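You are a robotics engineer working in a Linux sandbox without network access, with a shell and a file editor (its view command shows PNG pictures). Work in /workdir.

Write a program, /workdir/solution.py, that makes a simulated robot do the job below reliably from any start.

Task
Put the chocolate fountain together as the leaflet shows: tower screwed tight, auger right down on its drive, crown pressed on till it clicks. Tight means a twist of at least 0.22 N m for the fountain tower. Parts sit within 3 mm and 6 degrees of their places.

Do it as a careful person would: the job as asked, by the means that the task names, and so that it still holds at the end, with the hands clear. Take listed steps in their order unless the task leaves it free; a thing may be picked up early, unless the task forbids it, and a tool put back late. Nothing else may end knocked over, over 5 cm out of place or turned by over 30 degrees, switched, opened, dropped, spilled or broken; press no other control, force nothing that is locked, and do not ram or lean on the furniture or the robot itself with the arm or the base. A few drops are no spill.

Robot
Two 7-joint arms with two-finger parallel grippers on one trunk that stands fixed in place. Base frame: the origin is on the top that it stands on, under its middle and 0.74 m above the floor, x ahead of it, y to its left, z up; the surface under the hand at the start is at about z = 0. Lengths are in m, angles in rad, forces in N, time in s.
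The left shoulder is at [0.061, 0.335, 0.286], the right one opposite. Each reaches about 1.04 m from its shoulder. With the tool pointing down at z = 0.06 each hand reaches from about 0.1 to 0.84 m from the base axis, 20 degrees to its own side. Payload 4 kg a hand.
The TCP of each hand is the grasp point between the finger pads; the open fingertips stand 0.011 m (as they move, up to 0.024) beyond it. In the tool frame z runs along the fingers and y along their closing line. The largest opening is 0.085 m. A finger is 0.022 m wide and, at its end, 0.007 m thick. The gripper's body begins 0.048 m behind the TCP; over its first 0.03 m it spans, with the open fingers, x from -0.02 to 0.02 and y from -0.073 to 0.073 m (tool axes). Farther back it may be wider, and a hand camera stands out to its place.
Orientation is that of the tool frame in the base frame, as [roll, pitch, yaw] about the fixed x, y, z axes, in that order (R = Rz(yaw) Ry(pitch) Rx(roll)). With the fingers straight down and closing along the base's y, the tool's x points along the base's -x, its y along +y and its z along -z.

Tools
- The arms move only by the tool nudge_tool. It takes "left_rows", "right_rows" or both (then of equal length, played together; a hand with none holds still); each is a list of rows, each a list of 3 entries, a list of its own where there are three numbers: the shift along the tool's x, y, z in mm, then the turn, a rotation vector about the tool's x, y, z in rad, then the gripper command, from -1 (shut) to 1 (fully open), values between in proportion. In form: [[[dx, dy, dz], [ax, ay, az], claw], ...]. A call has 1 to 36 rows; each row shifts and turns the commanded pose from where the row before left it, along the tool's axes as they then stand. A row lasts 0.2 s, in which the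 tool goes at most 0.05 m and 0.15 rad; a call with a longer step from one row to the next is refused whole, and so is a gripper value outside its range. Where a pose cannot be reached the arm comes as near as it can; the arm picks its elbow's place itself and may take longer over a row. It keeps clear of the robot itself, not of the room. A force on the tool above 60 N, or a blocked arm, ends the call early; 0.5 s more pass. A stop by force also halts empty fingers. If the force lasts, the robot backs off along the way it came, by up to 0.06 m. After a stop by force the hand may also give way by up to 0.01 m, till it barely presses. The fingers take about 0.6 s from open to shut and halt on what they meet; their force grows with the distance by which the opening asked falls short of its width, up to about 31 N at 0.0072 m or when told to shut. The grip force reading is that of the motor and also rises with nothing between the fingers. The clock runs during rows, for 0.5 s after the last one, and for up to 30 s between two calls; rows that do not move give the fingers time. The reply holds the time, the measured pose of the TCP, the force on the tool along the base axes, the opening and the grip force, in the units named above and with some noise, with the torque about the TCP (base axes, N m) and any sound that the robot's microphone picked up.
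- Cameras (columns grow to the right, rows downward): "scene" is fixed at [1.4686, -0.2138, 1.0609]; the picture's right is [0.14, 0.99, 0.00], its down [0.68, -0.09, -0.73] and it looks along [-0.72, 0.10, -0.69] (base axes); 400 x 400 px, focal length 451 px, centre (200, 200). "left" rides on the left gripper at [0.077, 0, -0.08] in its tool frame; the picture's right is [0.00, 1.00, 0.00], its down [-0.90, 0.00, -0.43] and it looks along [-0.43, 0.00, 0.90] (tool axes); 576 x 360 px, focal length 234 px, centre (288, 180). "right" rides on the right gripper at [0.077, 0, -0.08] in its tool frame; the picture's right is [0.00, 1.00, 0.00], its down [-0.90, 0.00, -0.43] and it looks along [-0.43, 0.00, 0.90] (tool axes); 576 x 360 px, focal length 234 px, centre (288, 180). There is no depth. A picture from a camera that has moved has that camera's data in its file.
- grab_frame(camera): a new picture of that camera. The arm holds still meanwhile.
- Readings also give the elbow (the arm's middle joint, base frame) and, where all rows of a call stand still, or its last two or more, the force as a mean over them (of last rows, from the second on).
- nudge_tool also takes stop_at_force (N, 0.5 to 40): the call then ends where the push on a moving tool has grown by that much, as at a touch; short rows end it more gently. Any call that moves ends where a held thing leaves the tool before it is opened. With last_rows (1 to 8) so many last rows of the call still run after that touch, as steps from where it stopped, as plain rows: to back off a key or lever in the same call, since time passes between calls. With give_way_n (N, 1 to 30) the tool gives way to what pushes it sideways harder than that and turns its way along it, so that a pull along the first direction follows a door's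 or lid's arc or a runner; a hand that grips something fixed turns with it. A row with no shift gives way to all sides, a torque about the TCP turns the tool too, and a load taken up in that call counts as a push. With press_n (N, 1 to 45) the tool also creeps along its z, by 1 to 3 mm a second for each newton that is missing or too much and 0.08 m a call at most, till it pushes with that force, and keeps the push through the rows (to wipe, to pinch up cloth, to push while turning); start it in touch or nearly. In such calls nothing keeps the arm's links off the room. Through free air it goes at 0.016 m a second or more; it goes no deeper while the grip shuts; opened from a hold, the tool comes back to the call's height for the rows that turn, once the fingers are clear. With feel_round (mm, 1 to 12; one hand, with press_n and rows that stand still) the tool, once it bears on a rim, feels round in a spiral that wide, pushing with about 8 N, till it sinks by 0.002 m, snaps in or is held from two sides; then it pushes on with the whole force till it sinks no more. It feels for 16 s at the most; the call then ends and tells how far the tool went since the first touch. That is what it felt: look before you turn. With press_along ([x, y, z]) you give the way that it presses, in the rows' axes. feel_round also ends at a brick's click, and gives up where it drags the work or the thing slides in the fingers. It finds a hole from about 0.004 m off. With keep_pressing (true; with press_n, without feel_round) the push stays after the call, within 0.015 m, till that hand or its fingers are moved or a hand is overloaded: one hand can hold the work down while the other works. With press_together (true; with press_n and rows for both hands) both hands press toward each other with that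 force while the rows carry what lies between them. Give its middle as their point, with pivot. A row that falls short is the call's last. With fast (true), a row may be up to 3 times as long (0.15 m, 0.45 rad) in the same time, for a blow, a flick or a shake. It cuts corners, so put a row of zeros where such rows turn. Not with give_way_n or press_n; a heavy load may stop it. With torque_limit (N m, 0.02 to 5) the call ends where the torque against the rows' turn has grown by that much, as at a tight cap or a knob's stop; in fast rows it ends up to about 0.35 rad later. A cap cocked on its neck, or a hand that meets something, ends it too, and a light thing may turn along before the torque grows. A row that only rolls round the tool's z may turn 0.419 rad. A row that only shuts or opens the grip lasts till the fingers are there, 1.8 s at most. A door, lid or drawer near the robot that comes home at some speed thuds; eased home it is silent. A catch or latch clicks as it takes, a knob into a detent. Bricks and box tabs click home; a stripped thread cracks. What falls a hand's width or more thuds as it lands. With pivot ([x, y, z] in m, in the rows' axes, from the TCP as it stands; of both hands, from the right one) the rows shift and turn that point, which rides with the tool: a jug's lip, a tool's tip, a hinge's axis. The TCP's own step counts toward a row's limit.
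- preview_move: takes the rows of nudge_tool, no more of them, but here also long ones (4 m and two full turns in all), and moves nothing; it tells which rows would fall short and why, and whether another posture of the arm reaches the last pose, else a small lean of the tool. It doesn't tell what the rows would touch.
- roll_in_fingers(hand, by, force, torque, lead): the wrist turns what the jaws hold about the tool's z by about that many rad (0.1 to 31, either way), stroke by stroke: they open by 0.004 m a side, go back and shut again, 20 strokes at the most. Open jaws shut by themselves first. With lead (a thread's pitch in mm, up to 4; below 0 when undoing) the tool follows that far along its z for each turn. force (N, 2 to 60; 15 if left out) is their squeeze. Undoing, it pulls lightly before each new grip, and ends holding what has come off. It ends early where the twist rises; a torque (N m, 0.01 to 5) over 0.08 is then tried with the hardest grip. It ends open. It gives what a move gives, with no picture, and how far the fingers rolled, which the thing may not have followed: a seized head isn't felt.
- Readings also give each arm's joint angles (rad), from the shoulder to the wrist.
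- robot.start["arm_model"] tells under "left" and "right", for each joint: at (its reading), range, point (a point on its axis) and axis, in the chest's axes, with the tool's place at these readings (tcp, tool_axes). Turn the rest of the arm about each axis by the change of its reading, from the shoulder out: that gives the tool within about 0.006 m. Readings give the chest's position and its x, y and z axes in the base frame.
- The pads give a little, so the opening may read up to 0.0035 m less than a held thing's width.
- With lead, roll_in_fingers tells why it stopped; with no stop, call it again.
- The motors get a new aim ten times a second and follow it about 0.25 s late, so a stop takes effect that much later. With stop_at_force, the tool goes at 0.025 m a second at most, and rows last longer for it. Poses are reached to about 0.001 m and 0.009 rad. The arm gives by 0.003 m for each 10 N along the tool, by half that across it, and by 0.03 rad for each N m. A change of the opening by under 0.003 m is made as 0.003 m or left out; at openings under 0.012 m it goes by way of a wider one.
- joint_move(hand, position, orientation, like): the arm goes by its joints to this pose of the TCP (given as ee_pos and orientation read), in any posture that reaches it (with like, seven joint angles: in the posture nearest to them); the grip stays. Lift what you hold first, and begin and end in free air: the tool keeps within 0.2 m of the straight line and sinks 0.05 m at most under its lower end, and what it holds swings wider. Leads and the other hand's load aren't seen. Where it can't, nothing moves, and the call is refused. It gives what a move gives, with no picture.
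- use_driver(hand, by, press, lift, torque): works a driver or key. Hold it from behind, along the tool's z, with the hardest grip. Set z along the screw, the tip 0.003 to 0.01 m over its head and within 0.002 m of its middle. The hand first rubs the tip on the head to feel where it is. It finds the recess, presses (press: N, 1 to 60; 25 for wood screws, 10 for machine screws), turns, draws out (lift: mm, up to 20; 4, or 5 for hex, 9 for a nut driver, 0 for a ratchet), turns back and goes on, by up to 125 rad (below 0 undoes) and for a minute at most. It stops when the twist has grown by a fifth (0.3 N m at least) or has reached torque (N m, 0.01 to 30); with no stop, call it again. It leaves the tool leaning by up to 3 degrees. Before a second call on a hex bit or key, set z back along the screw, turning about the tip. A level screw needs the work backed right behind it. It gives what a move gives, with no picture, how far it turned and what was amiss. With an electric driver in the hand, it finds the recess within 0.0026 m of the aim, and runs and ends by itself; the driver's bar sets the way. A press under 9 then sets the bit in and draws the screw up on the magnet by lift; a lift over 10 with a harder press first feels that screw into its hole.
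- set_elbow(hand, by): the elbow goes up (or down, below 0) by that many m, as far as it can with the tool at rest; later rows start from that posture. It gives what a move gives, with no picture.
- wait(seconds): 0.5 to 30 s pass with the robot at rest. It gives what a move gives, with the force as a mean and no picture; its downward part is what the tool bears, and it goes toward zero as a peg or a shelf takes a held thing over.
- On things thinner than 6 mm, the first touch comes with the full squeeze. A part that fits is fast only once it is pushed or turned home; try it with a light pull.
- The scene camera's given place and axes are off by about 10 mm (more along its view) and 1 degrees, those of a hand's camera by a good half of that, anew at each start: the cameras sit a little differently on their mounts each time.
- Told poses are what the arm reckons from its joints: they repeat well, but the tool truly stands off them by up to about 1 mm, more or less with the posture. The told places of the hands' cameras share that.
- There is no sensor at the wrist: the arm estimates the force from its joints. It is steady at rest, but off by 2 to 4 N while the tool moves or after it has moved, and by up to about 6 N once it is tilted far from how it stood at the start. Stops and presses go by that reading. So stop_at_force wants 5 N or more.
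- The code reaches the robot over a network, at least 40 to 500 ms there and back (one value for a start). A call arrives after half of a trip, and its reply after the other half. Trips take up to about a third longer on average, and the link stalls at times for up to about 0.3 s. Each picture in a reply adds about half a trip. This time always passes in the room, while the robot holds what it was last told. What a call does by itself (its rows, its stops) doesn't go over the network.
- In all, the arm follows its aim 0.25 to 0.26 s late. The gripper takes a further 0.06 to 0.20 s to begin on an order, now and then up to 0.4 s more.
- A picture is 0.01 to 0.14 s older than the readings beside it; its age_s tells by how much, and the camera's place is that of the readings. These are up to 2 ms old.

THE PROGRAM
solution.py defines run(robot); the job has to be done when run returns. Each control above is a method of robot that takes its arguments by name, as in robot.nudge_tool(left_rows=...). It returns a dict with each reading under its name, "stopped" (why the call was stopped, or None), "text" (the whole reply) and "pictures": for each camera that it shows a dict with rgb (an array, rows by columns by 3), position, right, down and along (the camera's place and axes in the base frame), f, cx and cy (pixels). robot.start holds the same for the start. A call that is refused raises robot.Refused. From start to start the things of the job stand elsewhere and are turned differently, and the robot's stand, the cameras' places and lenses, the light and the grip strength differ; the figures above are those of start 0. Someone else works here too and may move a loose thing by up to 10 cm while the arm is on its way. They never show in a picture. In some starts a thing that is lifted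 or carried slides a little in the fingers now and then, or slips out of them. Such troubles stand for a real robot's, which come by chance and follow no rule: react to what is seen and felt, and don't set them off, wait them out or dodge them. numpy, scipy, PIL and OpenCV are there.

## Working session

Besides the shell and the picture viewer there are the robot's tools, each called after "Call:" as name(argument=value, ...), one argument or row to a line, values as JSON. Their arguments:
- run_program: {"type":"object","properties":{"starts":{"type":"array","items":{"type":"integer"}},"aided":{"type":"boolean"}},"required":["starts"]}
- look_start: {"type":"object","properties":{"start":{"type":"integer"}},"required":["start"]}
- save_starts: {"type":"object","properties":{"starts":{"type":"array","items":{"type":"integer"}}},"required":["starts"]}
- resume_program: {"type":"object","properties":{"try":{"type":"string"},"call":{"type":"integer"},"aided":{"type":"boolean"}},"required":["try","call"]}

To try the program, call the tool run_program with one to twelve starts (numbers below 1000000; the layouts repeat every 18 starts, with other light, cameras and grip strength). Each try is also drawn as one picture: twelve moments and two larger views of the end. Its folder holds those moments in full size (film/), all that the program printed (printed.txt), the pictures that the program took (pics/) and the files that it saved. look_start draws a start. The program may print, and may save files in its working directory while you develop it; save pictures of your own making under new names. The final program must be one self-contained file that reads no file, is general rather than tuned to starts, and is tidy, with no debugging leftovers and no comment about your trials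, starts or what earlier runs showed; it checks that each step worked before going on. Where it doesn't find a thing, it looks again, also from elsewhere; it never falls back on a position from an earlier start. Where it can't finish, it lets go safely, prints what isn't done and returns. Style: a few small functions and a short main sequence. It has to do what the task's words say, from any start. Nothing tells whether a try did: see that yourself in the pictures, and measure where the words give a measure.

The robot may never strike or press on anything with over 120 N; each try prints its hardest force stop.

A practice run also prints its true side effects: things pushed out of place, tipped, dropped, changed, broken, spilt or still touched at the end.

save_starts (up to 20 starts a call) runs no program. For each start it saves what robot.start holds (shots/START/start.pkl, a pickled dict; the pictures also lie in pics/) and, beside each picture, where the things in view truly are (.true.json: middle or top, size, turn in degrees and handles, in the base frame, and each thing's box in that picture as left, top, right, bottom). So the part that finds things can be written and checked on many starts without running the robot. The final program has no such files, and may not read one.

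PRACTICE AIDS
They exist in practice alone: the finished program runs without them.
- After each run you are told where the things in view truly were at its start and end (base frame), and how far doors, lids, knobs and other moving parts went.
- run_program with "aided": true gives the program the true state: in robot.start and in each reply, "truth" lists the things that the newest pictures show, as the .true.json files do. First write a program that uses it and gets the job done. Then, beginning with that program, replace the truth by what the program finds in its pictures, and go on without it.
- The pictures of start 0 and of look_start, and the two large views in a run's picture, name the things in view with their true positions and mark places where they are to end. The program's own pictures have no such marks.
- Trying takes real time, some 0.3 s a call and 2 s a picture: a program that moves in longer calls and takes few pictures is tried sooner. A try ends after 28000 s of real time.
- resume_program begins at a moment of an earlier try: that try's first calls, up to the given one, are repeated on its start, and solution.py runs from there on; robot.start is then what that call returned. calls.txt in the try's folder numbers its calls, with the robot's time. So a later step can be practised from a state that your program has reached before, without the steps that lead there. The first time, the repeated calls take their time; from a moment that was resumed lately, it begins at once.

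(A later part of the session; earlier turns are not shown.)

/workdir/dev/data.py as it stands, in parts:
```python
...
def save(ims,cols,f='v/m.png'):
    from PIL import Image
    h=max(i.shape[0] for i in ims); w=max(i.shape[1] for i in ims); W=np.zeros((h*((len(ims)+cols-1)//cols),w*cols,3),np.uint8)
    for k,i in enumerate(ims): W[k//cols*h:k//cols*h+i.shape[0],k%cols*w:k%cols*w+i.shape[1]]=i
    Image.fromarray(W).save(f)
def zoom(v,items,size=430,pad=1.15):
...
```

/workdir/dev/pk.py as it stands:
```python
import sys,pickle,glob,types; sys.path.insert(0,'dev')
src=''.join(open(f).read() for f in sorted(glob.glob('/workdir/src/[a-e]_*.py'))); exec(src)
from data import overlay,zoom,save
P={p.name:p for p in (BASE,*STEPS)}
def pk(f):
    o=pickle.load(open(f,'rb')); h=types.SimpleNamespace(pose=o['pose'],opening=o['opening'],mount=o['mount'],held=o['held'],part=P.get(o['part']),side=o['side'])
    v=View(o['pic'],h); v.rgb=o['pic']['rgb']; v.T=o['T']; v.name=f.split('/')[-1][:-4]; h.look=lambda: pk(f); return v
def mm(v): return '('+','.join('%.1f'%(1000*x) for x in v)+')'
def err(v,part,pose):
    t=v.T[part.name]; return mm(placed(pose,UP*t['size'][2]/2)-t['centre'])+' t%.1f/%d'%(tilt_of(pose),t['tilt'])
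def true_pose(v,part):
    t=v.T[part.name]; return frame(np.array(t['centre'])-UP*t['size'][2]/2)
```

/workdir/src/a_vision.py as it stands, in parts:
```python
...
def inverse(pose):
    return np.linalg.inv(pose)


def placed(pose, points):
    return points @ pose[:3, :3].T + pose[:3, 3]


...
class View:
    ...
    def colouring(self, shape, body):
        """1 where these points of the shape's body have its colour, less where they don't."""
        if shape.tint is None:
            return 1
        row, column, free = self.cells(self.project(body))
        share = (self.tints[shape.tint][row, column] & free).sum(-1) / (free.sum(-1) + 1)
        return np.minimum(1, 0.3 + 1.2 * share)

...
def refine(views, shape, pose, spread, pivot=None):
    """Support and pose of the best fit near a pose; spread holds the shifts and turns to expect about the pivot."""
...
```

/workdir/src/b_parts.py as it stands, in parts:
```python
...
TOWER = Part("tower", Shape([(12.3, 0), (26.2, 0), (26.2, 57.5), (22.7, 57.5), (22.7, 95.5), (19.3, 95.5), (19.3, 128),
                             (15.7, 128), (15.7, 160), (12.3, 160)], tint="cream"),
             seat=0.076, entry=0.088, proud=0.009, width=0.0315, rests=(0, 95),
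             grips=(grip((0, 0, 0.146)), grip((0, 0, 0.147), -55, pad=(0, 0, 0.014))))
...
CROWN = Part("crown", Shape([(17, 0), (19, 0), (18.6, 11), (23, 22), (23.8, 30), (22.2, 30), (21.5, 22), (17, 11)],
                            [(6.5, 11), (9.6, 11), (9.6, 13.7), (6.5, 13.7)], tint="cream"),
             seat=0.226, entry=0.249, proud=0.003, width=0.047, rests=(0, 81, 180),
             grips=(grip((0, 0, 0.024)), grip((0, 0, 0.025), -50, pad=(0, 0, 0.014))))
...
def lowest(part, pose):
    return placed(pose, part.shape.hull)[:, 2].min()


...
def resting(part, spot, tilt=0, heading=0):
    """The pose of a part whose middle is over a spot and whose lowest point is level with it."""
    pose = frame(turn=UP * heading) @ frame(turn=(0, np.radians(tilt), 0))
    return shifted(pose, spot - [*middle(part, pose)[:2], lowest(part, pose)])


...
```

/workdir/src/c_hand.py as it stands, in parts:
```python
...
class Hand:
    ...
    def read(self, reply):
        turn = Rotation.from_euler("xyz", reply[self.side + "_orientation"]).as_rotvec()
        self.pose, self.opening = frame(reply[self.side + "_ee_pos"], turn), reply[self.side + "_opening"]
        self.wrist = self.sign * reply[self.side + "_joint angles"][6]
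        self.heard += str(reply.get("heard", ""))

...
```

Call:
run_program(
  starts=[4,5,20,28,32,33],
  aided=true,
)

```text
start 4: the program ran to its end; ended at 342 s after 475 calls; force stops 0; side effects: none; picture: runs/015_start4/film.png
truly, at the start (base frame, m): chocolate fountain base middle [0.446, -0.087, 0.051], turned -161.0 degrees; fountain basin middle [0.697, -0.301, 0.029], turned 4.0 degrees; fountain auger middle [0.113, 0.108, 0.093], turned 135.0 degrees; large fountain tier middle [0.357, 0.094, 0.027], turned 43.0 degrees; medium fountain tier middle [0.277, 0.251, 0.024], turned -58.0 degrees; small fountain tier middle [0.254, -0.02, 0.023], turned 135.0 degrees; fountain tower middle [0.179, 0.031, 0.032], turned -168.0 degrees; fountain crown middle [0.203, 0.116, 0.023], turned 135.0 degrees; fountain parts board middle [0.248, 0.093, 0.011], turned 135.0 degrees
truly, at the end (base frame, m): chocolate fountain base middle [0.446, -0.087, 0.051], turned -161.0 degrees; fountain basin middle [0.447, -0.087, 0.093], turned 6.0 degrees; fountain auger middle [0.113, 0.108, 0.093], turned 135.0 degrees; large fountain tier middle [0.357, 0.094, 0.027], turned 43.0 degrees; medium fountain tier middle [0.277, 0.251, 0.024], turned -58.0 degrees; small fountain tier middle [0.254, -0.02, 0.023], turned 135.0 degrees; fountain tower middle [0.179, 0.031, 0.032], turned -168.0 degrees; fountain crown middle [0.203, 0.116, 0.023], turned 135.0 degrees
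the tower is nowhere to be seen
the tower is nowhere to be seen
the tower is nowhere to be seen
the tower is nowhere to be seen
the tower is nowhere to be seen
the tower is nowhere to be seen
the tower is nowhere to be seen
the tower is nowhere to be seen
Stopped: the tower could not be put in its place. Not done: tower, auger, large tier, medium tier, small tier, crown

start 5: the program ran to its end; ended at 623 s after 280 calls; force stops 0; side effects: none; picture: runs/015_start5/film.png
truly, at the start (base frame, m): chocolate fountain base middle [0.444, -0.088, 0.051], turned 143.0 degrees; fountain basin middle [0.67, -0.283, 0.029], turned -117.0 degrees; fountain auger middle [0.117, 0.117, 0.093], turned 135.0 degrees; large fountain tier middle [0.389, 0.132, 0.027], turned -175.0 degrees; medium fountain tier middle [0.236, 0.3, 0.021], turned -58.0 degrees; small fountain tier middle [0.258, -0.011, 0.023], turned 135.0 degrees; fountain tower middle [0.18, 0.06, 0.088], turned 135.0 degrees; fountain crown middle [0.206, 0.125, 0.023], turned 135.0 degrees; basin board middle [0.636, -0.272, 0.004], turned 145.0 degrees; fountain parts board middle [0.251, 0.103, 0.011], turned 135.0 degrees; fountain leaflet middle [0.446, -0.491, 0.133], turned 137.0 degrees
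truly, at the end (base frame, m): chocolate fountain base middle [0.444, -0.088, 0.051], turned 143.0 degrees; fountain basin middle [0.444, -0.087, 0.093], turned -119.0 degrees; fountain auger middle [0.444, -0.088, 0.175], turned 116.0 degrees; large fountain tier middle [0.444, -0.087, 0.131], turned -172.0 degrees; medium fountain tier middle [0.444, -0.087, 0.17], turned -43.0 degrees; small fountain tier middle [0.444, -0.088, 0.205], turned 157.0 degrees; fountain tower middle [0.444, -0.088, 0.156], turned 122.0 degrees; fountain crown middle [0.444, -0.088, 0.241], turned 129.0 degrees; fountain leaflet middle [0.446, -0.491, 0.133], turned 137.0 degrees
The fountain is put together.

start 20: the program ran to its end; ended at 980 s after 537 calls; force stops 0; side effects: none; picture: runs/015_start20/film.png
truly, at the start (base frame, m): chocolate fountain base middle [0.389, -0.141, 0.051], turned -139.0 degrees; fountain basin middle [0.606, -0.329, 0.029], turned 141.0 degrees; fountain auger middle [0.081, 0.081, 0.093], turned 135.0 degrees; large fountain tier middle [0.325, 0.062, 0.027], turned -34.0 degrees; medium fountain tier middle [0.26, 0.232, 0.022], turned 17.0 degrees; small fountain tier middle [0.223, -0.046, 0.023], turned 135.0 degrees; fountain tower middle [0.145, 0.025, 0.088], turned 135.0 degrees; fountain crown middle [0.17, 0.09, 0.023], turned 135.0 degrees; fountain parts board middle [0.216, 0.067, 0.011], turned 135.0 degrees
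truly, at the end (base frame, m): chocolate fountain base middle [0.389, -0.141, 0.051], turned -139.0 degrees; fountain basin middle [0.389, -0.142, 0.093], turned -170.0 degrees; fountain auger middle [0.389, -0.141, 0.175], turned 125.0 degrees; large fountain tier middle [0.389, -0.141, 0.131], turned -11.0 degrees; medium fountain tier middle [0.39, -0.142, 0.17], turned 32.0 degrees; small fountain tier middle [0.39, -0.142, 0.205], turned 142.0 degrees; fountain tower middle [0.389, -0.141, 0.156], turned 113.0 degrees; fountain crown middle [0.17, 0.09, 0.023], turned 135.0 degrees; fountain leaflet middle [0.394, -0.53, 0.133], turned 144.0 degrees
the small tier slipped out of the fingers
the small tier slipped out of the fingers
the crown is not where it was seen
the crown is nowhere to be seen
the crown is nowhere to be seen
the crown is nowhere to be seen
the crown is nowhere to be seen
the crown is nowhere to be seen
the crown is nowhere to be seen
the crown is nowhere to be seen
Stopped: the crown could not be put in its place. Not done: crown

start 28: the program ran to its end; ended at 524 s after 271 calls; force stops 0; side effects: none; picture: runs/015_start28/film.png
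truly, at the start (base frame, m): chocolate fountain base middle [0.456, -0.039, 0.051], turned 126.0 degrees; fountain basin middle [0.643, -0.24, 0.029], turned -138.0 degrees; fountain auger middle [0.117, 0.187, 0.093], turned 135.0 degrees; large fountain tier middle [0.393, 0.194, 0.026], turned 176.0 degrees; medium fountain tier middle [0.23, 0.34, 0.022], turned 64.0 degrees; small fountain tier middle [0.286, 0.092, 0.023], turned -49.0 degrees; fountain tower middle [0.18, 0.131, 0.088], turned 135.0 degrees; fountain crown middle [0.206, 0.196, 0.023], turned 135.0 degrees; fountain parts board middle [0.251, 0.173, 0.011], turned 135.0 degrees; basin board middle [0.632, -0.182, 0.004], turned 136.0 degrees; fountain leaflet middle [0.399, -0.38, 0.133], turned 132.0 degrees
truly, at the end (base frame, m): chocolate fountain base middle [0.454, -0.037, 0.051], turned 124.0 degrees; fountain basin middle [0.455, -0.037, 0.093], turned -122.0 degrees; fountain auger middle [0.455, -0.037, 0.175], turned 138.0 degrees; large fountain tier middle [0.455, -0.038, 0.131], turned -179.0 degrees; medium fountain tier middle [0.454, -0.037, 0.17], turned 79.0 degrees; small fountain tier middle [0.454, -0.038, 0.205], turned -12.0 degrees; fountain tower middle [0.454, -0.037, 0.156], turned 114.0 degrees; fountain crown middle [0.454, -0.037, 0.241], turned 116.0 degrees; fountain leaflet middle [0.399, -0.38, 0.133], turned 132.0 degrees
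The fountain is put together.

start 32: the program ran to its end; ended at 491 s after 280 calls; force stops 0; side effects: none; picture: runs/015_start32/film.png
truly, at the start (base frame, m): chocolate fountain base middle [0.375, -0.093, 0.051], turned 158.0 degrees; fountain basin middle [0.617, -0.298, 0.029], turned 55.0 degrees; fountain auger middle [0.046, 0.117, 0.093], turned 135.0 degrees; large fountain tier middle [0.265, 0.091, 0.027], turned 135.0 degrees; medium fountain tier middle [0.173, 0.241, 0.025], turned 47.0 degrees; small fountain tier middle [0.187, -0.011, 0.023], turned 135.0 degrees; fountain tower middle [0.11, 0.06, 0.088], turned 135.0 degrees; fountain crown middle [0.135, 0.125, 0.023], turned 135.0 degrees; basin board middle [0.586, -0.28, 0.004], turned 133.0 degrees; fountain parts board middle [0.18, 0.103, 0.011], turned 135.0 degrees
truly, at the end (base frame, m): chocolate fountain base middle [0.375, -0.093, 0.051], turned 158.0 degrees; fountain basin middle [0.375, -0.092, 0.093], turned 73.0 degrees; fountain auger middle [0.375, -0.093, 0.175], turned 116.0 degrees; large fountain tier middle [0.375, -0.092, 0.131], turned 155.0 degrees; medium fountain tier middle [0.374, -0.092, 0.17], turned 105.0 degrees; small fountain tier middle [0.375, -0.093, 0.205], turned 143.0 degrees; fountain tower middle [0.375, -0.093, 0.156], turned 114.0 degrees; fountain crown middle [0.375, -0.093, 0.241], turned 119.0 degrees; fountain leaflet middle [0.389, -0.501, 0.133], turned 148.0 degrees
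Stopped: the crown could not be put in its place. Not done: crown

start 33: the program ran to its end; ended at 447 s after 234 calls; force stops 0; side effects: none; picture: runs/015_start33/film.png
truly, at the start (base frame, m): chocolate fountain base middle [0.487, -0.066, 0.051], turned 38.0 degrees; fountain basin middle [0.658, -0.305, 0.029], turned -69.0 degrees; fountain auger middle [0.117, 0.117, 0.093], turned 135.0 degrees; large fountain tier middle [0.398, 0.136, 0.026], turned 2.0 degrees; medium fountain tier middle [0.275, 0.284, 0.021], turned 9.0 degrees; small fountain tier middle [0.245, -0.016, 0.023], turned -85.0 degrees; fountain tower middle [0.18, 0.06, 0.088], turned 135.0 degrees; fountain crown middle [0.206, 0.125, 0.023], turned 135.0 degrees; fountain leaflet middle [0.426, -0.434, 0.133], turned 138.0 degrees; basin board middle [0.646, -0.25, 0.004], turned 123.0 degrees; fountain parts board middle [0.251, 0.103, 0.011], turned 135.0 degrees
truly, at the end (base frame, m): chocolate fountain base middle [0.487, -0.066, 0.051], turned 38.0 degrees; fountain basin middle [0.488, -0.066, 0.093], turned -43.0 degrees; fountain auger middle [0.487, -0.066, 0.175], turned 128.0 degrees; large fountain tier middle [0.487, -0.067, 0.131], turned 6.0 degrees; medium fountain tier middle [0.487, -0.066, 0.17], turned 24.0 degrees; small fountain tier middle [0.487, -0.067, 0.205], turned -49.0 degrees; fountain tower middle [0.487, -0.066, 0.156], turned 119.0 degrees; fountain crown middle [0.487, -0.066, 0.241], turned 122.0 degrees; fountain leaflet middle [0.426, -0.434, 0.133], turned 138.0 degrees
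the tower slipped out of the fingers
The fountain is put together.
```

```bash
cd /workdir; cat > dev/ev.sh <<'E'
#!/bin/sh
# ev.sh run [from to]: events without calls, looks and notes
awk -v a=${2:-0} -v b=${3:-99999} '$1>=a && $1<=b' /workdir/runs/$1/log.txt | grep -v "^ *[0-9]* *#\| look p\| note \|spot_base" | sed -e 's/ \[[0-9.]*s\]//' | cut -c1-170
E
cat > dev/calls.sh <<'E'
#!/bin/sh
awk -v a=${2:-0} -v b=${3:-99999} '$1>=a && $1<=b' /workdir/runs/$1/log.txt | sed -e 's/ \[[0-9.]*s\]//' -e 's/(\(left\|right\) hand): the//' -e 's/; the comm.*//' -e 's/stopped in //' -e "s/'//g" -e 's/  */ /g' | cut -c1-${4:-210}
E
chmod +x dev/*.sh; dev/ev.sh 015_start20 380 800 | head -60; echo; dev/ev.sh 015_start32 380 | head -40
```

```text
 386 choose_grip small tier left lean 68 x-head -127
 394 close_look (221.8,-44.3,8.0) t0.0 ERR(-0.2,0.7,-0.5) tt0 sup0.88
 396 close_look (221.8,-44.4,8.0) t0.0 ERR(-0.2,0.6,-0.5) tt0 sup0.88
 404 measure_held (-29.0,0.1,20.8) ax(92.3,0.6,-38.5) ERR(-0.1,-0.0,0.7) tt0 sup0.83,0.83
 404 track_fountain moved 1.6 (389.2,-141.5) ERR(0.2,-0.5,-0.5) tt0 sup0.69
 408 measure_held (-28.7,0.2,20.5) ax(92.4,1.0,-38.3) ERR(-0.2,0.3,0.9) tt0 sup0.78,0.78
 414 lower True (389.7,-141.3,190.4) t0.1
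 416 track_fountain moved 0.8 (389.3,-140.7) ERR(0.3,0.3,-0.5) tt0 sup0.50
 416 inspect small tier (389.3,-141.7,187.2) t2.7 ERR(-0.8,-0.3,-3.3) tt0 sup0.50,0.49
 416 install small tier DONE [0.19, 0.219]
 422 choose_grip crown right lean 0 x-head 68
 429 close_look None sup0.35
 429 TROUBLE in take the crown is not where it was seen
 512 TROUBLE in take the crown is nowhere to be seen
 590 TROUBLE in take the crown is nowhere to be seen
 665 TROUBLE in take the crown is nowhere to be seen
 742 TROUBLE in take the crown is nowhere to be seen

 384 measure_held (-30.2,0.1,21.3) ax(92.2,-0.4,-38.7) ERR(0.1,-1.6,0.6) tt1 sup0.88,0.88
 384 track_fountain moved 0.8 (373.9,-94.6) ERR(-1.1,-1.6,-0.5) tt0 sup0.71
 388 measure_held (-32.6,0.4,21.5) ax(90.6,-0.3,-42.3) ERR(-0.9,-1.6,1.0) tt2 sup0.82,0.82
 394 lower True (373.8,-95.1,190.5) t0.2
 396 track_fountain moved 0.8 (374.3,-94.0) ERR(-0.7,-1.0,-0.5) tt0 sup0.57
 396 inspect small tier (374.4,-95.0,191.1) t1.0 ERR(-0.7,-1.8,0.6) tt0 sup0.57,0.57
 396 install small tier DONE [0.19, 0.219]
 403 choose_grip crown right lean 0 x-head 81
 411 close_look (134.8,125.3,8.0) t0.0 ERR(-0.2,0.3,0.0) tt0 sup0.39
 421 measure_held (1.4,0.4,36.2) ax(-0.3,-0.8,-100.0) ERR(0.1,1.1,0.8) tt1 sup0.56,0.50
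 421 track_fountain moved 1.8 (373.8,-92.2) ERR(-1.2,0.8,-0.5) tt0 sup0.74
 424 measure_held (1.4,0.8,36.2) ax(-0.7,-1.1,-100.0) ERR(1.1,1.2,0.3) tt0 sup0.45,0.45
 429 lower True (374.5,-92.4,227.6) t0.2
 432 track_fountain moved 1.2 (374.9,-92.0) ERR(-0.1,1.0,-0.5) tt0 sup0.64
 432 inspect crown (377.9,-98.3,223.2) t10.5 ERR(2.2,-3.2,-4.0) tt0 sup0.45,0.41
 436 track_fountain moved 0.5 (375.0,-92.4) ERR(-0.0,0.6,-0.5) tt0 sup0.55
 441 track_fountain moved 0.2 (375.2,-92.3) ERR(0.2,0.7,-0.5) tt0 sup0.56
 441 inspect crown (369.9,-99.2,221.2) t10.8 ERR(-3.4,-4.0,-5.1) tt0 sup0.42,0.36
 444 track_fountain moved 0.1 (375.1,-92.3) ERR(0.1,0.7,-0.5) tt0 sup0.55
 449 track_fountain moved 0.5 (375.0,-92.7) ERR(0.0,0.3,-0.5) tt0 sup0.58
 449 inspect crown (375.7,-93.1,224.8) t4.8 ERR(-0.5,-0.1,-1.2) tt0 sup0.37,0.37
 451 track_fountain moved 0.3 (374.8,-92.8) ERR(-0.2,0.2,-0.5) tt0 sup0.61
 456 track_fountain moved 0.3 (374.8,-92.6) ERR(-0.2,0.4,-0.5) tt0 sup0.54
 456 inspect crown (370.3,-99.7,220.3) t8.2 ERR(-4.3,-4.6,-5.9) tt0 sup0.42,0.39
 459 track_fountain moved 0.1 (374.8,-92.5) ERR(-0.2,0.5,-0.5) tt0 sup0.54
 464 track_fountain moved 0.1 (374.7,-92.4) ERR(-0.3,0.6,-0.5) tt0 sup0.53
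 464 inspect crown (377.8,-95.0,225.3) t7.2 ERR(1.0,-1.6,-0.8) tt0 sup0.39,0.38
 466 track_fountain moved 0.2 (374.7,-92.6) ERR(-0.3,0.4,-0.5) tt0 sup0.55
 472 track_fountain moved 0.3 (375.0,-92.5) ERR(0.0,0.5,-0.5) tt0 sup0.56
 472 inspect crown (370.1,-96.0,221.0) t6.9 ERR(-3.2,-2.3,-5.1) tt0 sup0.42,0.38
 474 track_fountain moved 0.1 (375.2,-92.5) ERR(0.2,0.5,-0.5) tt0 sup0.59
 479 track_fountain moved 0.4 (374.8,-92.3) ERR(-0.2,0.7,-0.5) tt0 sup0.56
 479 inspect crown (370.3,-89.7,227.9) t10.6 ERR(-2.7,1.5,1.6) tt0 sup0.39,0.37
 482 track_fountain moved 0.4 (375.2,-92.5) ERR(0.2,0.5,-0.5) tt0 sup0.55
 487 track_fountain moved 0.5 (374.7,-92.6) ERR(-0.3,0.4,-0.5) tt0 sup0.54
 487 inspect crown (376.4,-92.1,228.6) t4.9 ERR(0.2,1.0,2.5) tt0 sup0.40,0.37
 487 TROUBLE in install the crown could not be put in its place
```

```bash
cd /workdir && dev/ev.sh 015_start33 100 260; grep "note tower" runs/015_start4/log.txt | head -20; for s in 5 20 28 32 33; do echo $s $(grep DONE runs/015_start$s/log.txt | awk '{print $1}'); done
```

```text
 101 measure_held (5.7,74.5,69.9) ax(1.6,29.8,-95.4) ERR(0.7,-0.4,-0.8) tt0 sup0.82,0.82
 107 lower True (488.7,-66.9,71.9) t0.2
 109 inspect basin (488.4,-66.1,71.6) t0.1 ERR(0.3,-0.2,-0.9) tt0 sup0.71,0.35
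 109 install basin DONE [0.072, 0.113]
 109 choose_grip tower right lean 0 x-head 101
 114 close_look (180.5,60.4,8.0) t0.0 ERR(0.5,0.4,-0.0) tt0 sup0.70
 120 TROUBLE in take the tower slipped out of the fingers
 125 choose_grip tower right lean 0 x-head 103
 135 close_look (180.7,60.8,8.0) t0.0 ERR(-0.3,-0.2,0.0) tt0 sup0.66
 144 measure_held (-0.6,0.1,158.4) ax(0.3,0.0,-100.0) ERR(0.7,0.0,-0.6) tt0 sup0.74,0.73
 144 track_fountain moved 0.6 (487.5,-66.4) ERR(0.5,-0.4,-0.5) tt0 sup0.73
 148 measure_held (-0.7,0.2,158.2) ax(0.2,-0.1,-100.0) ERR(0.9,-0.4,-0.7) tt0 sup0.75,0.75
 153 lower True (487.6,-67.6,85.0) t0.5
 155 track_fountain moved 0.8 (488.3,-66.3) ERR(1.3,-0.3,-0.5) tt0 sup0.57
 155 inspect tower (487.8,-66.0,85.3) t0.1 ERR(0.7,0.0,0.3) tt0 sup0.76
 159 track_fountain moved 0.6 (488.3,-66.9) ERR(1.3,-0.9,-0.5) tt0 sup0.48
 259 track_fountain moved 0.8 (488.3,-66.1) ERR(1.3,-0.1,-0.5) tt0 sup0.58
 259 inspect tower (487.9,-66.0,77.2) t0.1 ERR(0.9,0.2,1.2) tt0 sup0.77
 259 install tower DONE [0.076, 0.236]
 259 choose_grip auger right lean 0 x-head 78
  69 note tower 0.22 (69.3,109.4,7.7) t5.2 ERR(-108.5,71.2,55.4) tt95 [0.0s]
  69 note tower 0.27 (163.0,-330.4,7.1) t5.1 ERR(-12.1,-367.4,54.7) tt95 [0.0s]
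 112 note tower 0.22 (47.2,-355.8,8.0) t0.0 ERR(-131.8,-386.8,56.0) tt95 [0.0s]
 112 note tower 0.39 (-29.2,-263.8,31.3) t90.6 ERR(-225.7,-372.9,-1.5) tt95 [0.0s]
 145 note tower 0.29 (-215.1,-382.5,39.1) t95.0 ERR(-340.8,-472.7,0.1) tt95 [0.0s]
 160 note tower 0.29 (-111.1,-438.2,39.1) t95.0 ERR(-340.2,-407.2,0.1) tt95 [0.0s]
 175 note tower 0.27 (25.9,-550.4,8.0) t0.0 ERR(-153.1,-581.4,56.0) tt95 [0.0s]
 175 note tower 0.33 (-61.7,-15.1,39.1) t95.0 ERR(-169.5,-81.9,0.1) tt95 [0.0s]
5 131 375 439 482 520 553 618
20 106 221 262 293 323 416
28 122 280 327 370 405 433 519
32 112 258 304 341 370 396
33 109 259 294 341 372 399 442
```

```bash
cd /workdir && dev/calls.sh 015_start33 114 122; dev/calls.sh 015_start33 165 259 150| grep "torque\|press_n"; echo; dev/ev.sh 015_start20 325 386; dev/calls.sh 015_start20 325 386 170| grep -B3 TROUBLE; dev/calls.sh 015_start20 420 440 170 | grep "look\|note"; dev/calls.sh 015_start32 405 432 170 | grep "look p\|#"
```

```text
 114 #67 r 13 (181.9,59.8,221.0) op52.0 q7=1.0 el0.66 
 114 look p068
 114 close_look (180.5,60.4,8.0) t0.0 ERR(0.5,0.4,-0.0) tt0 sup0.70
 118 #69 r 12 (180.7,60.7,165.4) op52.0 q7=1.1 el0.64 F[-0.6, -0.4, 1.3] Tz-0.15 {stop_at_force: 8} 
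 119 #70 r 1 (180.7,60.8,165.5) op32.0 q7=1.1 el0.64 
 120 #71 r 2 (179.9,60.8,196.0) op0.0 q7=1.0 el0.65 rel[0, 2, 108] t0 z8 STOP row 2 held thing left the tool
 120 TROUBLE in take the tower slipped out of the fingers
 177 #101 r 36 (487.9,-66.7,240.5) op32.0 q7=-2.0 el0.63 F[-3.3, -3.5, 8.8] Tz-0.04 {press_n: 8, torque_limit: 0.25} rel[0, 1, 78] t0 z83 
 193 #106 r 36 (487.7,-66.4,241.0) op30.8 q7=-2.4 el0.65 F[-2.5, -4.3, 7.6] Tz-0.04 {press_n: 8, torque_limit: 0.25} rel[-1, 1, 80] t0 z81 
 211 #111 r 36 (487.6,-66.6,241.5) op31.3 q7=-1.9 el0.65 F[-2.5, -1.9, 5.8] Tz0.00 {press_n: 8, torque_limit: 0.25} rel[-1, 1, 82] t0 z79 
 229 #116 r 36 (487.6,-66.1,242.7) op30.8 q7=-0.1 el0.61 F[-1.7, -4.3, 6.7] Tz0.06 {press_n: 8, torque_limit: 0.25} rel[0, 0, 85] t0 z78 
 237 #117 r 35 (487.5,-66.1,241.5) op30.8 q7=-1.9 el0.65 F[-2.9, -4.4, 7.3] Tz0.04 {press_n: 8, torque_limit: 0.25} rel[0, 0, 84] t0 z77 
 253 #122 r 36 (487.4,-66.4,241.7) op31.3 q7=-0.1 el0.62 F[-0.7, -3.3, 6.8] Tz-0.05 {press_n: 8, torque_limit: 0.25} rel[0, -1, 86] t0 z76 
 254 #123 r 35 (487.7,-66.0,241.6) op30.8 q7=-0.2 el0.62 F[-0.4, -1.1, 2.4] Tz-0.20 {press_n: 8, torque_limit: 0.25} rel[-1, -1, 86] t0 z76 STOP row 4
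 256 #124 r 21 (487.6,-66.0,241.1) op30.8 q7=-0.2 el0.62 F[-1.0, 0.4, 1.5] Tz0.04 {press_n: 20, torque_limit: 0.36} rel[-1, -1, 85] t0 z76 STOP row 4 

 329 close_look (222.5,-45.9,8.0) t0.0 ERR(-0.5,0.1,-0.5) tt0 sup0.89
 337 TROUBLE in put the small tier slipped out of the fingers
 353 choose_grip small tier left lean 68 x-head -135
 362 close_look (219.9,-43.9,8.0) t0.0 ERR(-0.1,0.1,-0.5) tt0 sup0.88
 363 close_look (219.9,-43.7,8.0) t0.0 ERR(-0.1,0.3,-0.5) tt0 sup0.89
 370 TROUBLE in put the small tier slipped out of the fingers
 386 choose_grip small tier left lean 68 x-head -127
 335 #204 l 1 (227.8,-38.4,43.9) op39.6 q7=1.9 el0.30 
 336 #205 l 1 (227.7,-38.6,74.6) op39.6 q7=1.9 el0.33 rel[-17, 0, 16] t0 z38 
 337 #207 l 10 (226.9,-37.8,175.9) op0.0 q7=1.8 el0.42 rel[-138, 2, 66] t0 z8 STOP row 4 held thing left the tool
 337 TROUBLE in put the small tier slipped out of the fingers
--
 368 #221 l 1 (226.8,-37.6,44.3) op39.1 q7=2.0 el0.31 
 368 #222 l 2 (226.6,-37.6,73.4) op39.1 q7=1.9 el0.34 rel[-16, 0, 17] t0 z37 
 370 #224 l 11 (226.7,-37.7,190.6) op0.0 q7=1.8 el0.43 rel[-152, -2, 72] t0 z8 STOP row 5 held thing left the tool
 370 TROUBLE in put the small tier slipped out of the fingers
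 429 look p255
 429 close_look None sup0.35
 440 look p260
 440 note crown 0.33 (169.9,89.4,8.0) t0.0 ERR(-0.1,-0.6,-0.0) tt0
 440 note crown 0.25 (167.8,92.2,38.0) t180.0 ERR(-2.2,2.2,0.0) tt0
 405 #207 r 1 (381.4,-460.3,419.4) op67.5 q7=0.5 el0.68 
 411 #208 r 26 (136.0,123.9,98.1) op67.5 q7=0.7 el0.59 
 411 look p209
 414 #210 r 11 (135.6,124.7,44.8) op67.5 q7=0.7 el0.57 F[-1.0, 2.2, 0.9] Tz0.28 {stop_at_force: 8} 
 416 #211 r 1 (135.5,124.8,45.1) op48.3 q7=0.7 el0.57 
 417 #212 r 2 (135.2,125.0,75.2) op48.3 q7=0.6 el0.58 rel[0, 1, 22] t1 z38 
 421 #214 r 19 (267.3,-92.0,319.0) op48.3 q7=0.5 el0.70 rel[0, 1, 22] t1 z282 
 421 look p215
 424 #216 r 6 (373.1,-93.7,316.5) op48.3 q7=0.9 el0.67 rel[0, 1, 21] t0 z279 
 424 look p217
 425 #218 r 1 (372.8,-92.7,310.7) op48.3 q7=0.9 el0.67 rel[0, 0, 22] t0 z274 
 427 #219 r 5 (372.4,-92.8,290.7) op48.3 q7=0.9 el0.67 F[0.1, 1.9, 0.8] Tz0.30 {stop_at_force: 6} rel[0, 1, 22] t0 z254 
 429 #220 r 6 (373.7,-93.4,263.8) op48.3 q7=1.0 el0.67 F[-0.3, 0.1, 4.6] Tz0.19 {stop_at_force: 6} rel[1, 0, 22] t1 z226 
 431 #221 r 1 (373.7,-93.3,264.2) op66.0 q7=1.0 el0.67 rel[1, 0, 22] t0 z227 
 432 #222 r 2 (373.8,-93.7,332.4) op66.0 q7=0.9 el0.67 
 432 look p223
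```

```bash
cd /workdir && for s in 5 28; do echo == $s; dev/ev.sh 015_start$s | grep -v "measure_held\|track_f\|close_look\|lower True"; done
```

```text
== 5
  38 fit_mount left (4.2,-3.3,2.3) (0.7,4.6,-0.7) ERR(0.5,1.1,-0.5) tt0 ['0.84', '0.77', '0.90', '0.74', '0.85']
  87 fit_mount right (-1.3,-1.9,-2.9) (8.3,3.3,-4.5) ERR(-0.6,0.6,-0.5) tt0 ['0.82', '0.80', '0.80', '0.80', '0.76', '0.87']
  87 choose_grip basin right lean 18 x-head 53
 112    MOVED basin [0.67, -0.283, 0.029] [0.669, -0.286, 0.029] t 1
 131 inspect basin (443.7,-87.0,71.9) t0.1 ERR(-0.4,0.0,-0.6) tt0 sup0.68,0.36
 131 install basin DONE [0.072, 0.113]
 131 choose_grip tower right lean 0 x-head 72
 162 inspect tower (443.6,-87.0,85.0) t0.1 ERR(-0.4,1.1,-0.0) tt0 sup0.76
 251 inspect tower (443.0,-86.8,80.6) t0.2 ERR(-0.9,1.0,-0.4) tt0 sup0.71
 375 inspect tower (443.2,-87.1,76.6) t0.2 ERR(-0.8,1.1,0.6) tt0 sup0.72
 375 install tower DONE [0.076, 0.236]
 395 choose_grip auger right lean 0 x-head 90
 439 inspect auger (443.4,-86.7,88.4) t0.1 ERR(-0.8,1.2,-1.6) tt0 sup0.60
 439 install auger DONE [0.09, 0.26]
 445 choose_grip large tier left lean 68 x-head -106
 482 inspect large tier (444.6,-86.7,112.7) t0.2 ERR(0.7,0.3,0.2) tt0 sup0.53,0.39
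 482 install large tier DONE [0.112, 0.149]
 482 choose_grip medium tier left lean 70 x-head -136
 520 inspect medium tier (444.6,-87.2,153.1) t0.5 ERR(0.5,-0.1,-0.4) tt0 sup0.53,0.48
 520 install medium tier DONE [0.153, 0.186]
 520 choose_grip small tier left lean 68 x-head -134
 553 inspect small tier (443.7,-87.7,189.0) t1.4 ERR(-0.1,-0.1,-1.5) tt0 sup0.54,0.53
 553 install small tier DONE [0.19, 0.219]
 560 choose_grip crown right lean 0 x-head 69
 593 inspect crown (443.2,-86.5,228.2) t0.4 ERR(-0.9,0.6,1.2) tt0 sup0.59,0.56
 607 inspect crown (443.8,-87.0,225.1) t4.8 ERR(-1.5,1.0,-1.0) tt0 sup0.52,0.52
 618 inspect crown (443.6,-87.1,226.5) t0.7 ERR(-0.6,1.0,0.5) tt0 sup0.53,0.52
 618 install crown DONE [0.226, 0.256]
== 28
  39 fit_mount left (3.8,2.7,4.1) (-3.6,0.3,0.4) ERR(0.8,0.5,-0.5) tt0 ['0.75', '0.81', '0.86', '0.76', '0.73', '0.83']
  83 fit_mount right (-0.6,-0.6,5.8) (8.7,-6.2,6.6) ERR(-0.3,0.8,-0.5) tt0 ['0.82', '0.83', '0.82', '0.84', '0.85', '0.90']
  83 choose_grip basin right lean 18 x-head 45
 105    MOVED basin [0.643, -0.24, 0.029] [0.646, -0.239, 0.03] t 1
 122 inspect basin (455.6,-38.1,71.8) t0.2 ERR(-0.3,0.9,-0.7) tt0 sup0.75,0.38
 122 install basin DONE [0.072, 0.113]
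 122 choose_grip tower right lean 0 x-head 76
 148 inspect tower (455.8,-37.8,84.5) t0.1 ERR(-0.1,1.4,-0.5) tt0 sup0.68
 280 inspect tower (454.7,-36.7,76.5) t0.3 ERR(0.7,1.6,0.5) tt0 sup0.75
 280 install tower DONE [0.076, 0.236]
 284 choose_grip auger right lean 0 x-head 15
 327 inspect auger (456.5,-36.1,88.7) t0.2 ERR(1.3,0.7,-1.3) tt0 sup0.76
 327 install auger DONE [0.09, 0.26]
 332 choose_grip large tier left lean 71 x-head -85
 370 inspect large tier (454.8,-38.1,112.2) t0.2 ERR(-0.1,-0.0,-0.3) tt0 sup0.48,0.36
 370 install large tier DONE [0.112, 0.149]
 370 choose_grip medium tier left lean 72 x-head -132
 405 inspect medium tier (454.1,-38.1,152.8) t0.3 ERR(0.1,-1.0,-0.7) tt0 sup0.55,0.53
 405 install medium tier DONE [0.153, 0.186]
 405 choose_grip small tier left lean 68 x-head -140
 433 inspect small tier (454.8,-38.0,190.4) t0.4 ERR(0.8,-0.0,-0.1) tt0 sup0.52,0.51
 433 install small tier DONE [0.19, 0.219]
 440 choose_grip crown right lean 0 x-head 80
 470 inspect crown (454.4,-36.1,228.3) t0.3 ERR(0.3,0.8,1.3) tt0 sup0.64,0.56
 482 inspect crown (454.6,-35.7,228.6) t4.4 ERR(1.7,1.5,2.5) tt0 sup0.56,0.54
 491 inspect crown (448.4,-41.2,219.5) t8.4 ERR(-3.5,-3.5,-6.6) tt0 sup0.52,0.46
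 500 inspect crown (453.7,-37.8,228.2) t8.3 ERR(1.4,0.6,2.0) tt0 sup0.50,0.45
 510 inspect crown (460.9,-36.5,230.6) t7.8 ERR(4.9,0.9,4.5) tt0 sup0.46,0.44
 519 inspect crown (455.1,-36.5,227.4) t0.2 ERR(1.2,0.4,1.4) tt0 sup0.51,0.50
 519 install crown DONE [0.226, 0.256]
```

```bash
cd /workdir && dev/calls.sh 015_start5 150 376 170| grep "torque\|press_n\|#7[0-9]\|#8[0-9]"; echo;  dev/calls.sh 015_start28 148 280 150| grep "torque"
```

```text
 152 #75 r 8 (444.7,-87.4,291.7) op31.9 q7=1.0 el0.65 rel[-1, 0, 78] t0 z134 
 154 #77 r 1 (443.9,-87.7,285.9) op31.9 q7=1.0 el0.65 rel[-1, 1, 78] t0 z128 
 157 #78 r 7 (444.1,-87.3,251.4) op31.9 q7=1.1 el0.64 F[-0.1, -1.0, -1.3] Tz0.09 {stop_at_force: 6} rel[-1, 0, 77] t0 z94 
 158 #79 r 3 (444.3,-86.9,242.8) op31.9 q7=1.1 el0.64 F[-1.4, -1.5, 2.2] Tz-0.10 {stop_at_force: 6} rel[-1, 0, 78] t0 z85 
 160 #80 r 1 (444.2,-87.0,242.8) op50.2 q7=1.1 el0.64 rel[-1, 0, 78] t0 z85 
 162 #81 r 2 (444.6,-87.2,310.9) op50.2 q7=1.0 el0.65 
 165 #84 r 7 (443.2,-87.2,293.0) op50.2 q7=0.5 el0.64 
 166 #85 r 1 (443.4,-87.2,293.2) op50.2 q7=0.5 el0.64 
 170 #87 r 5 (443.8,-87.3,292.9) op50.2 q7=1.7 el0.68 
 172 #88 r 10 (443.5,-86.9,242.8) op50.2 q7=1.7 el0.67 F[-0.1, -0.9, 0.1] Tz0.06 {stop_at_force: 7} 
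 174 #89 r 1 (443.5,-86.9,243.3) op31.9 q7=1.7 el0.67 
 183 #90 r 36 (443.7,-87.4,241.3) op31.9 q7=-2.2 el0.67 F[0.1, -1.0, 6.5] Tz0.20 {press_n: 8, torque_limit: 0.25} rel[0, 0, 78] t0 z83 
 195 #95 r 36 (443.3,-86.9,242.0) op31.2 q7=0.6 el0.57 F[-1.1, -2.2, 0.2] Tz-0.08 {press_n: 8, torque_limit: 0.25} rel[-1, 1, 79] t0 z83 STOP row 7 torque grew by the amo
 201 #96 r 21 (443.4,-86.6,241.0) op31.2 q7=0.3 el0.59 F[-3.5, -4.5, 20.1] Tz0.11 {press_n: 20, torque_limit: 0.36} rel[-1, 1, 78] t0 z83 
 215 #101 r 36 (443.3,-87.2,242.2) op31.2 q7=0.3 el0.60 F[-0.7, -0.6, -0.2] Tz-0.12 {press_n: 8, torque_limit: 0.25} rel[-1, 1, 80] t0 z82 STOP row 18 torque grew by the 
 221 #102 r 21 (443.4,-87.1,241.9) op31.2 q7=-0.0 el0.62 F[-2.9, -4.6, 19.7] Tz-0.04 {press_n: 20, torque_limit: 0.36} rel[-1, 1, 81] t0 z81 
 230 #107 r 36 (443.3,-87.2,243.1) op31.9 q7=1.8 el0.52 F[0.0, 1.0, 0.3] Tz-0.11 {press_n: 8, torque_limit: 0.25} rel[0, 0, 82] t0 z81 STOP row 4 torque grew by the amoun
 235 #108 r 21 (443.1,-87.0,243.0) op31.9 q7=1.4 el0.55 F[-2.9, -3.1, 20.5] Tz-0.09 {press_n: 20, torque_limit: 0.36} rel[0, -1, 82] t0 z81 
 244 #113 r 36 (443.3,-87.1,243.1) op31.2 q7=2.1 el0.51 F[0.6, -1.9, -1.5] Tz-0.24 {press_n: 8, torque_limit: 0.25} rel[0, -1, 82] t0 z81 STOP row 4 torque grew by the am
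 246 #114 r 21 (443.3,-87.1,243.1) op31.2 q7=2.0 el0.51 F[-0.8, -1.1, -0.4] Tz0.14 {press_n: 20, torque_limit: 0.36} rel[0, -1, 82] t0 z81 STOP row 4 torque grew by the a
 266 #126 r 36 (443.7,-87.3,242.5) op31.9 q7=1.5 el0.62 F[-0.6, -1.2, 0.8] Tz-0.07 {press_n: 8, torque_limit: 0.25} rel[-1, 0, 81] t0 z81 STOP row 3 torque grew by the am
 273 #127 r 21 (443.7,-87.4,242.2) op31.9 q7=1.2 el0.64 F[-3.6, -4.0, 18.0] Tz0.14 {press_n: 20, torque_limit: 0.36} rel[0, 0, 81] t0 z81 
 290 #132 r 36 (443.3,-86.9,242.2) op31.5 q7=0.2 el0.64 F[-0.2, -1.6, 7.0] Tz0.06 {press_n: 8, torque_limit: 0.25} rel[-1, 1, 82] t0 z80 
 298 #133 r 35 (443.8,-86.8,241.1) op31.5 q7=-1.6 el0.67 F[-0.9, -2.4, 6.6] Tz0.20 {press_n: 8, torque_limit: 0.25} rel[1, 1, 82] t0 z79 
 310 #138 r 36 (443.1,-86.9,242.7) op31.2 q7=1.3 el0.59 F[-0.3, -1.5, -0.6] Tz-0.09 {press_n: 8, torque_limit: 0.25} rel[-2, 0, 84] t0 z79 STOP row 9 torque grew by the a
 315 #139 r 21 (443.0,-86.6,242.0) op31.2 q7=1.0 el0.61 F[-2.1, -5.0, 19.1] Tz-0.30 {press_n: 20, torque_limit: 0.36} rel[-1, 0, 84] t0 z78 
 332 #144 r 36 (443.2,-87.0,241.7) op31.9 q7=0.3 el0.63 F[-0.9, -2.0, 7.7] Tz-0.11 {press_n: 8, torque_limit: 0.25} rel[0, 1, 85] t0 z77 
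 342 #145 r 35 (443.3,-86.6,240.5) op31.9 q7=-1.5 el0.67 F[-2.3, -2.1, 7.1] Tz0.10 {press_n: 8, torque_limit: 0.25} rel[1, 0, 85] t0 z76 
 353 #150 r 36 (442.2,-87.0,244.0) op31.2 q7=1.6 el0.53 F[-1.2, -0.2, -0.5] Tz-0.13 {press_n: 8, torque_limit: 0.25} rel[-2, -1, 88] t0 z76 STOP row 3 torque grew by the 
 360 #151 r 21 (442.3,-86.4,243.0) op31.2 q7=1.2 el0.56 F[-2.9, -4.1, 21.3] Tz-0.15 {press_n: 20, torque_limit: 0.36} rel[-2, -1, 87] t0 z76 
 368 #156 r 36 (443.4,-86.9,243.0) op30.8 q7=2.0 el0.51 F[-1.3, -1.2, -0.9] Tz-0.48 {press_n: 8, torque_limit: 0.25} rel[0, -1, 87] t0 z76 STOP row 5 torque grew by the a
 370 #157 r 21 (443.4,-86.9,243.0) op30.8 q7=2.0 el0.51 F[-1.8, -0.2, -0.7] Tz-0.29 {press_n: 20, torque_limit: 0.36} rel[0, -1, 87] t0 z76 STOP row 3 torque grew by the 

 163 #92 r 36 (456.1,-37.6,242.1) op30.7 q7=0.7 el0.66 F[-0.4, -1.0, 0.2] Tz0.13 {press_n: 8, torque_limit: 0.25} rel[-2, 0, 77] t0 z85 STOP row 10 to
 168 #93 r 21 (456.8,-37.8,240.6) op30.7 q7=0.4 el0.66 F[-2.5, -4.0, 18.7] Tz0.15 {press_n: 20, torque_limit: 0.36} rel[-2, 0, 77] t0 z84 
 183 #98 r 36 (456.3,-39.7,240.9) op31.8 q7=-2.1 el0.65 F[-0.4, -5.9, 8.4] Tz-0.04 {press_n: 8, torque_limit: 0.25} rel[-3, 0, 79] t0 z82 
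 202 #103 r 36 (456.1,-38.3,240.3) op30.7 q7=-1.9 el0.65 F[-2.0, -4.6, 7.7] Tz0.13 {press_n: 8, torque_limit: 0.25} rel[0, 0, 80] t0 z80 
 221 #108 r 36 (456.5,-37.4,241.7) op30.7 q7=-0.1 el0.63 F[-1.2, -3.1, 7.2] Tz0.07 {press_n: 8, torque_limit: 0.25} rel[-1, 0, 83] t0 z79 
 231 #109 r 35 (456.4,-39.2,240.9) op30.7 q7=-1.8 el0.65 F[0.0, -2.1, 0.8] Tz0.18 {press_n: 8, torque_limit: 0.25} rel[-2, -1, 83] t0 z78 STOP row 34 
 236 #110 r 21 (456.2,-39.4,240.6) op30.7 q7=-2.1 el0.65 F[-4.3, -4.1, 20.0] Tz0.16 {press_n: 20, torque_limit: 0.36} rel[-2, 0, 83] t0 z78 
 253 #115 r 36 (456.0,-38.4,241.1) op31.8 q7=-0.2 el0.62 F[-2.6, -4.0, 5.4] Tz0.08 {press_n: 8, torque_limit: 0.25} rel[0, -1, 84] t0 z77 
 262 #116 r 35 (455.9,-38.2,240.1) op31.8 q7=-2.0 el0.65 F[-3.2, -4.8, 9.8] Tz-0.04 {press_n: 8, torque_limit: 0.25} rel[0, 0, 84] t0 z76 
 275 #121 r 36 (454.5,-37.5,241.0) op30.7 q7=1.0 el0.59 F[-2.1, -1.0, -0.4] Tz-0.12 {press_n: 8, torque_limit: 0.25} rel[1, 0, 85] t0 z76 STOP row 16 
 276 #122 r 21 (454.5,-37.4,240.6) op30.7 q7=1.0 el0.59 F[-1.7, -1.5, 0.2] Tz0.17 {press_n: 20, torque_limit: 0.36} rel[1, 0, 85] t0 z76 STOP row 3 to
```

```bash
cd /workdir && cat > dev/t6.py <<'E'
exec(open('dev/pk.py').read())
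ims=[]
for f in ['015_start20/p255','015_start20/p260','015_start32/p209','015_start32/p223','015_start32/p217','014_start0/p441']:
    v=pk('runs/%s.pkl'%f); p=true_pose(v,CROWN); s,p=refine([v],CROWN.shape,p,[.001,.001,1e-5,1e-4,1e-4,1e-4]); print(f,s,err(v,CROWN,p))
    ims.append(zoom(v,[(CROWN.shape,p)],420,1.3))
save(ims,3)
E
python dev/t6.py
```

```text
015_start20/p255 0.36925276105678445 (0.1,-0.0,-0.0) t0.0/0
015_start20/p260 0.29776775823313206 (-0.1,-0.5,-0.0) t0.0/0
015_start32/p209 0.38505057867584463 (-0.2,0.3,-0.0) t0.0/0
015_start32/p223 0.3864157528473597 (0.6,0.7,0.0) t0.0/0
015_start32/p217 0.5021143433009448 (0.9,1.0,0.0) t0.0/0
014_start0/p441 0.5300778331129116 (-0.1,1.0,-0.0) t0.0/0
```

View /workdir/v/m.png

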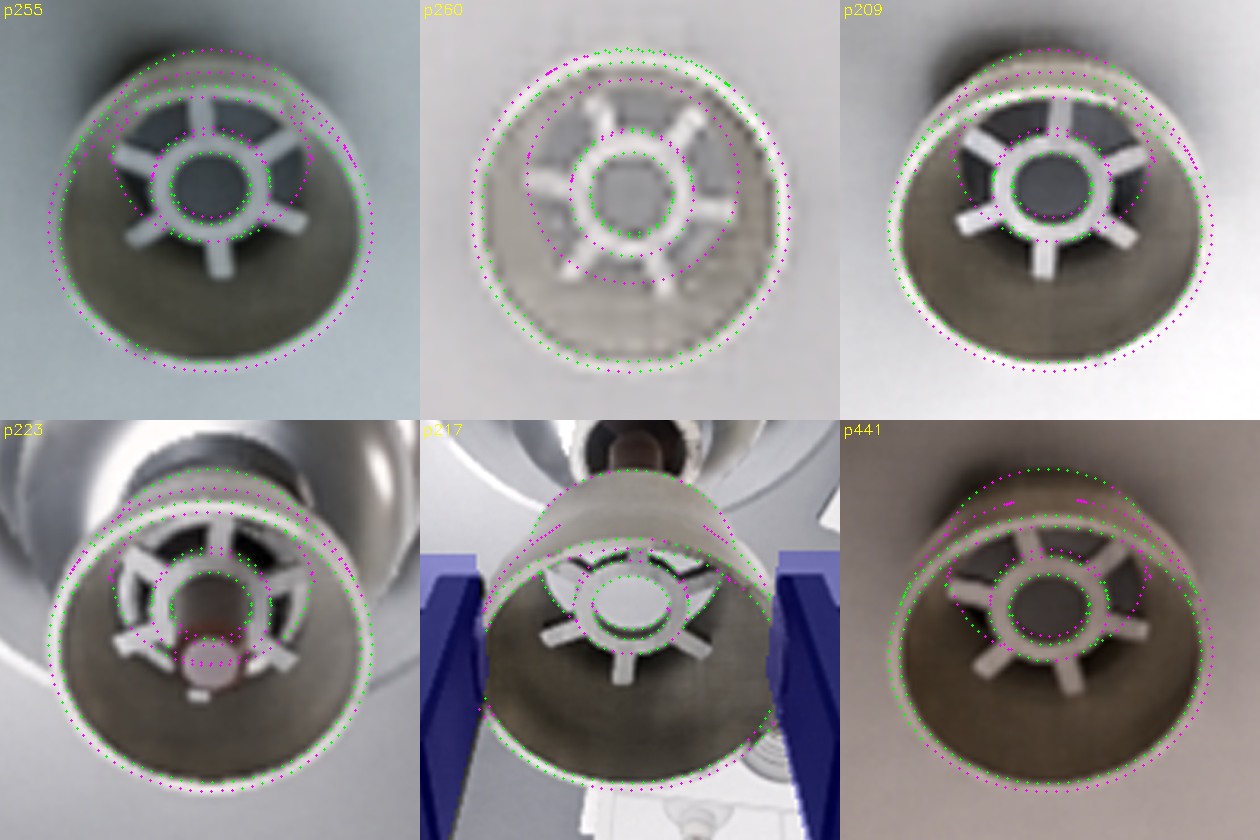

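```bash
cd /workdir && grep -h "snap\|click\|thud\|crack" runs/015_*/log.txt runs/014*/log.txt| sed -e 's/(\(left\|right\) hand): the.*//' | cut -c1-170 | head -20; grep " look p" runs/015_start4/log.txt | awk '{print $1,$3}' | sed -n 15,30p | tr '\n' ' '
cat > dev/t7.py <<'E'
exec(open('dev/pk.py').read())
import time
fs=sorted(glob.glob('runs/015_start4/p*.pkl'))[17:25]
ims=[]
for f in fs:
    v=pk(f); t=v.T['tower']
    best=max((refine([v],TOWER.shape,resting(TOWER,np.r_[t['centre'][:2],z],95,h),[.003]*3+[.04]*3) for h in np.radians([-168,-168+180,-168+90,-168-90]) for z in (0,0.008)),key=lambda r:r[0])
    print(f,'%.2f'%best[0],err(v,TOWER,best[1]),np.degrees(np.arctan2(best[1][1,2],best[1][0,2])).round(),lowest(TOWER,best[1]).round(4),v.colouring(TOWER.shape,placed(inverse(v.camera)@best[1],TOWER.shape.body)))
    ims.append(zoom(v,[(TOWER.shape,best[1])],330,1.3))
save(ims,4)
E
python dev/t7.py
```

```text
 370   #224 l 11 (226.7,-37.7,190.6) op0.0 q7=1.8 el0.43    rel[-152, -2, 72] t0 z8 STOP stopped in row 5 
 481   #236 r 6 (455.1,-36.3,278.5) op39.6 q7=-0.1 el0.66 F[-1.6, -3.1, 10.0] Tz0.05 {'press_n': 10}   snap
 440   #229 r 3 (375.1,-92.9,279.3) op39.3 q7=0.6 el0.66 F[-1.0, 1.4, 0.9] Tz0.03 {'stop_at_force': 5}  STOP stopped in row 2 
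 442   #231 r 3 (487.9,-65.8,278.7) op39.6 q7=-0.4 el0.61 F[0.2, 1.0, 0.4] Tz-0.09 {'stop_at_force': 5}  STOP stopped in row 3 
 606   #269 r 6 (443.5,-87.1,278.0) op39.1 q7=-0.2 el0.67 F[-1.7, -2.1, 9.7] Tz0.02 {'press_n': 10}   snap
 757   #465 r 3 (427.7,-91.0,278.8) op39.1 q7=0.2 el0.68 F[1.1, 2.1, -0.9] Tz0.15 {'stop_at_force': 5}  STOP stopped in row 3 
96 p056 99 p058 106 p064 112 p069 145 p100 160 p104 175 p108 runs/015_start4/p069.pkl 0.38 (0.0,-2.3,0.6) t95.2/95 -168.0 0.0085 0.6296703296703297
runs/015_start4/p100.pkl 0.50 (-0.6,-0.5,-0.9) t94.4/95 -167.0 0.0067 1.0
runs/015_start4/p104.pkl 0.34 (-0.3,-0.6,-1.2) t95.2/95 -167.0 0.0067 1.0
runs/015_start4/p108.pkl 0.00 (0.0,-0.0,-7.9) t95.0/95 -168.0 -0.0 0.3
```

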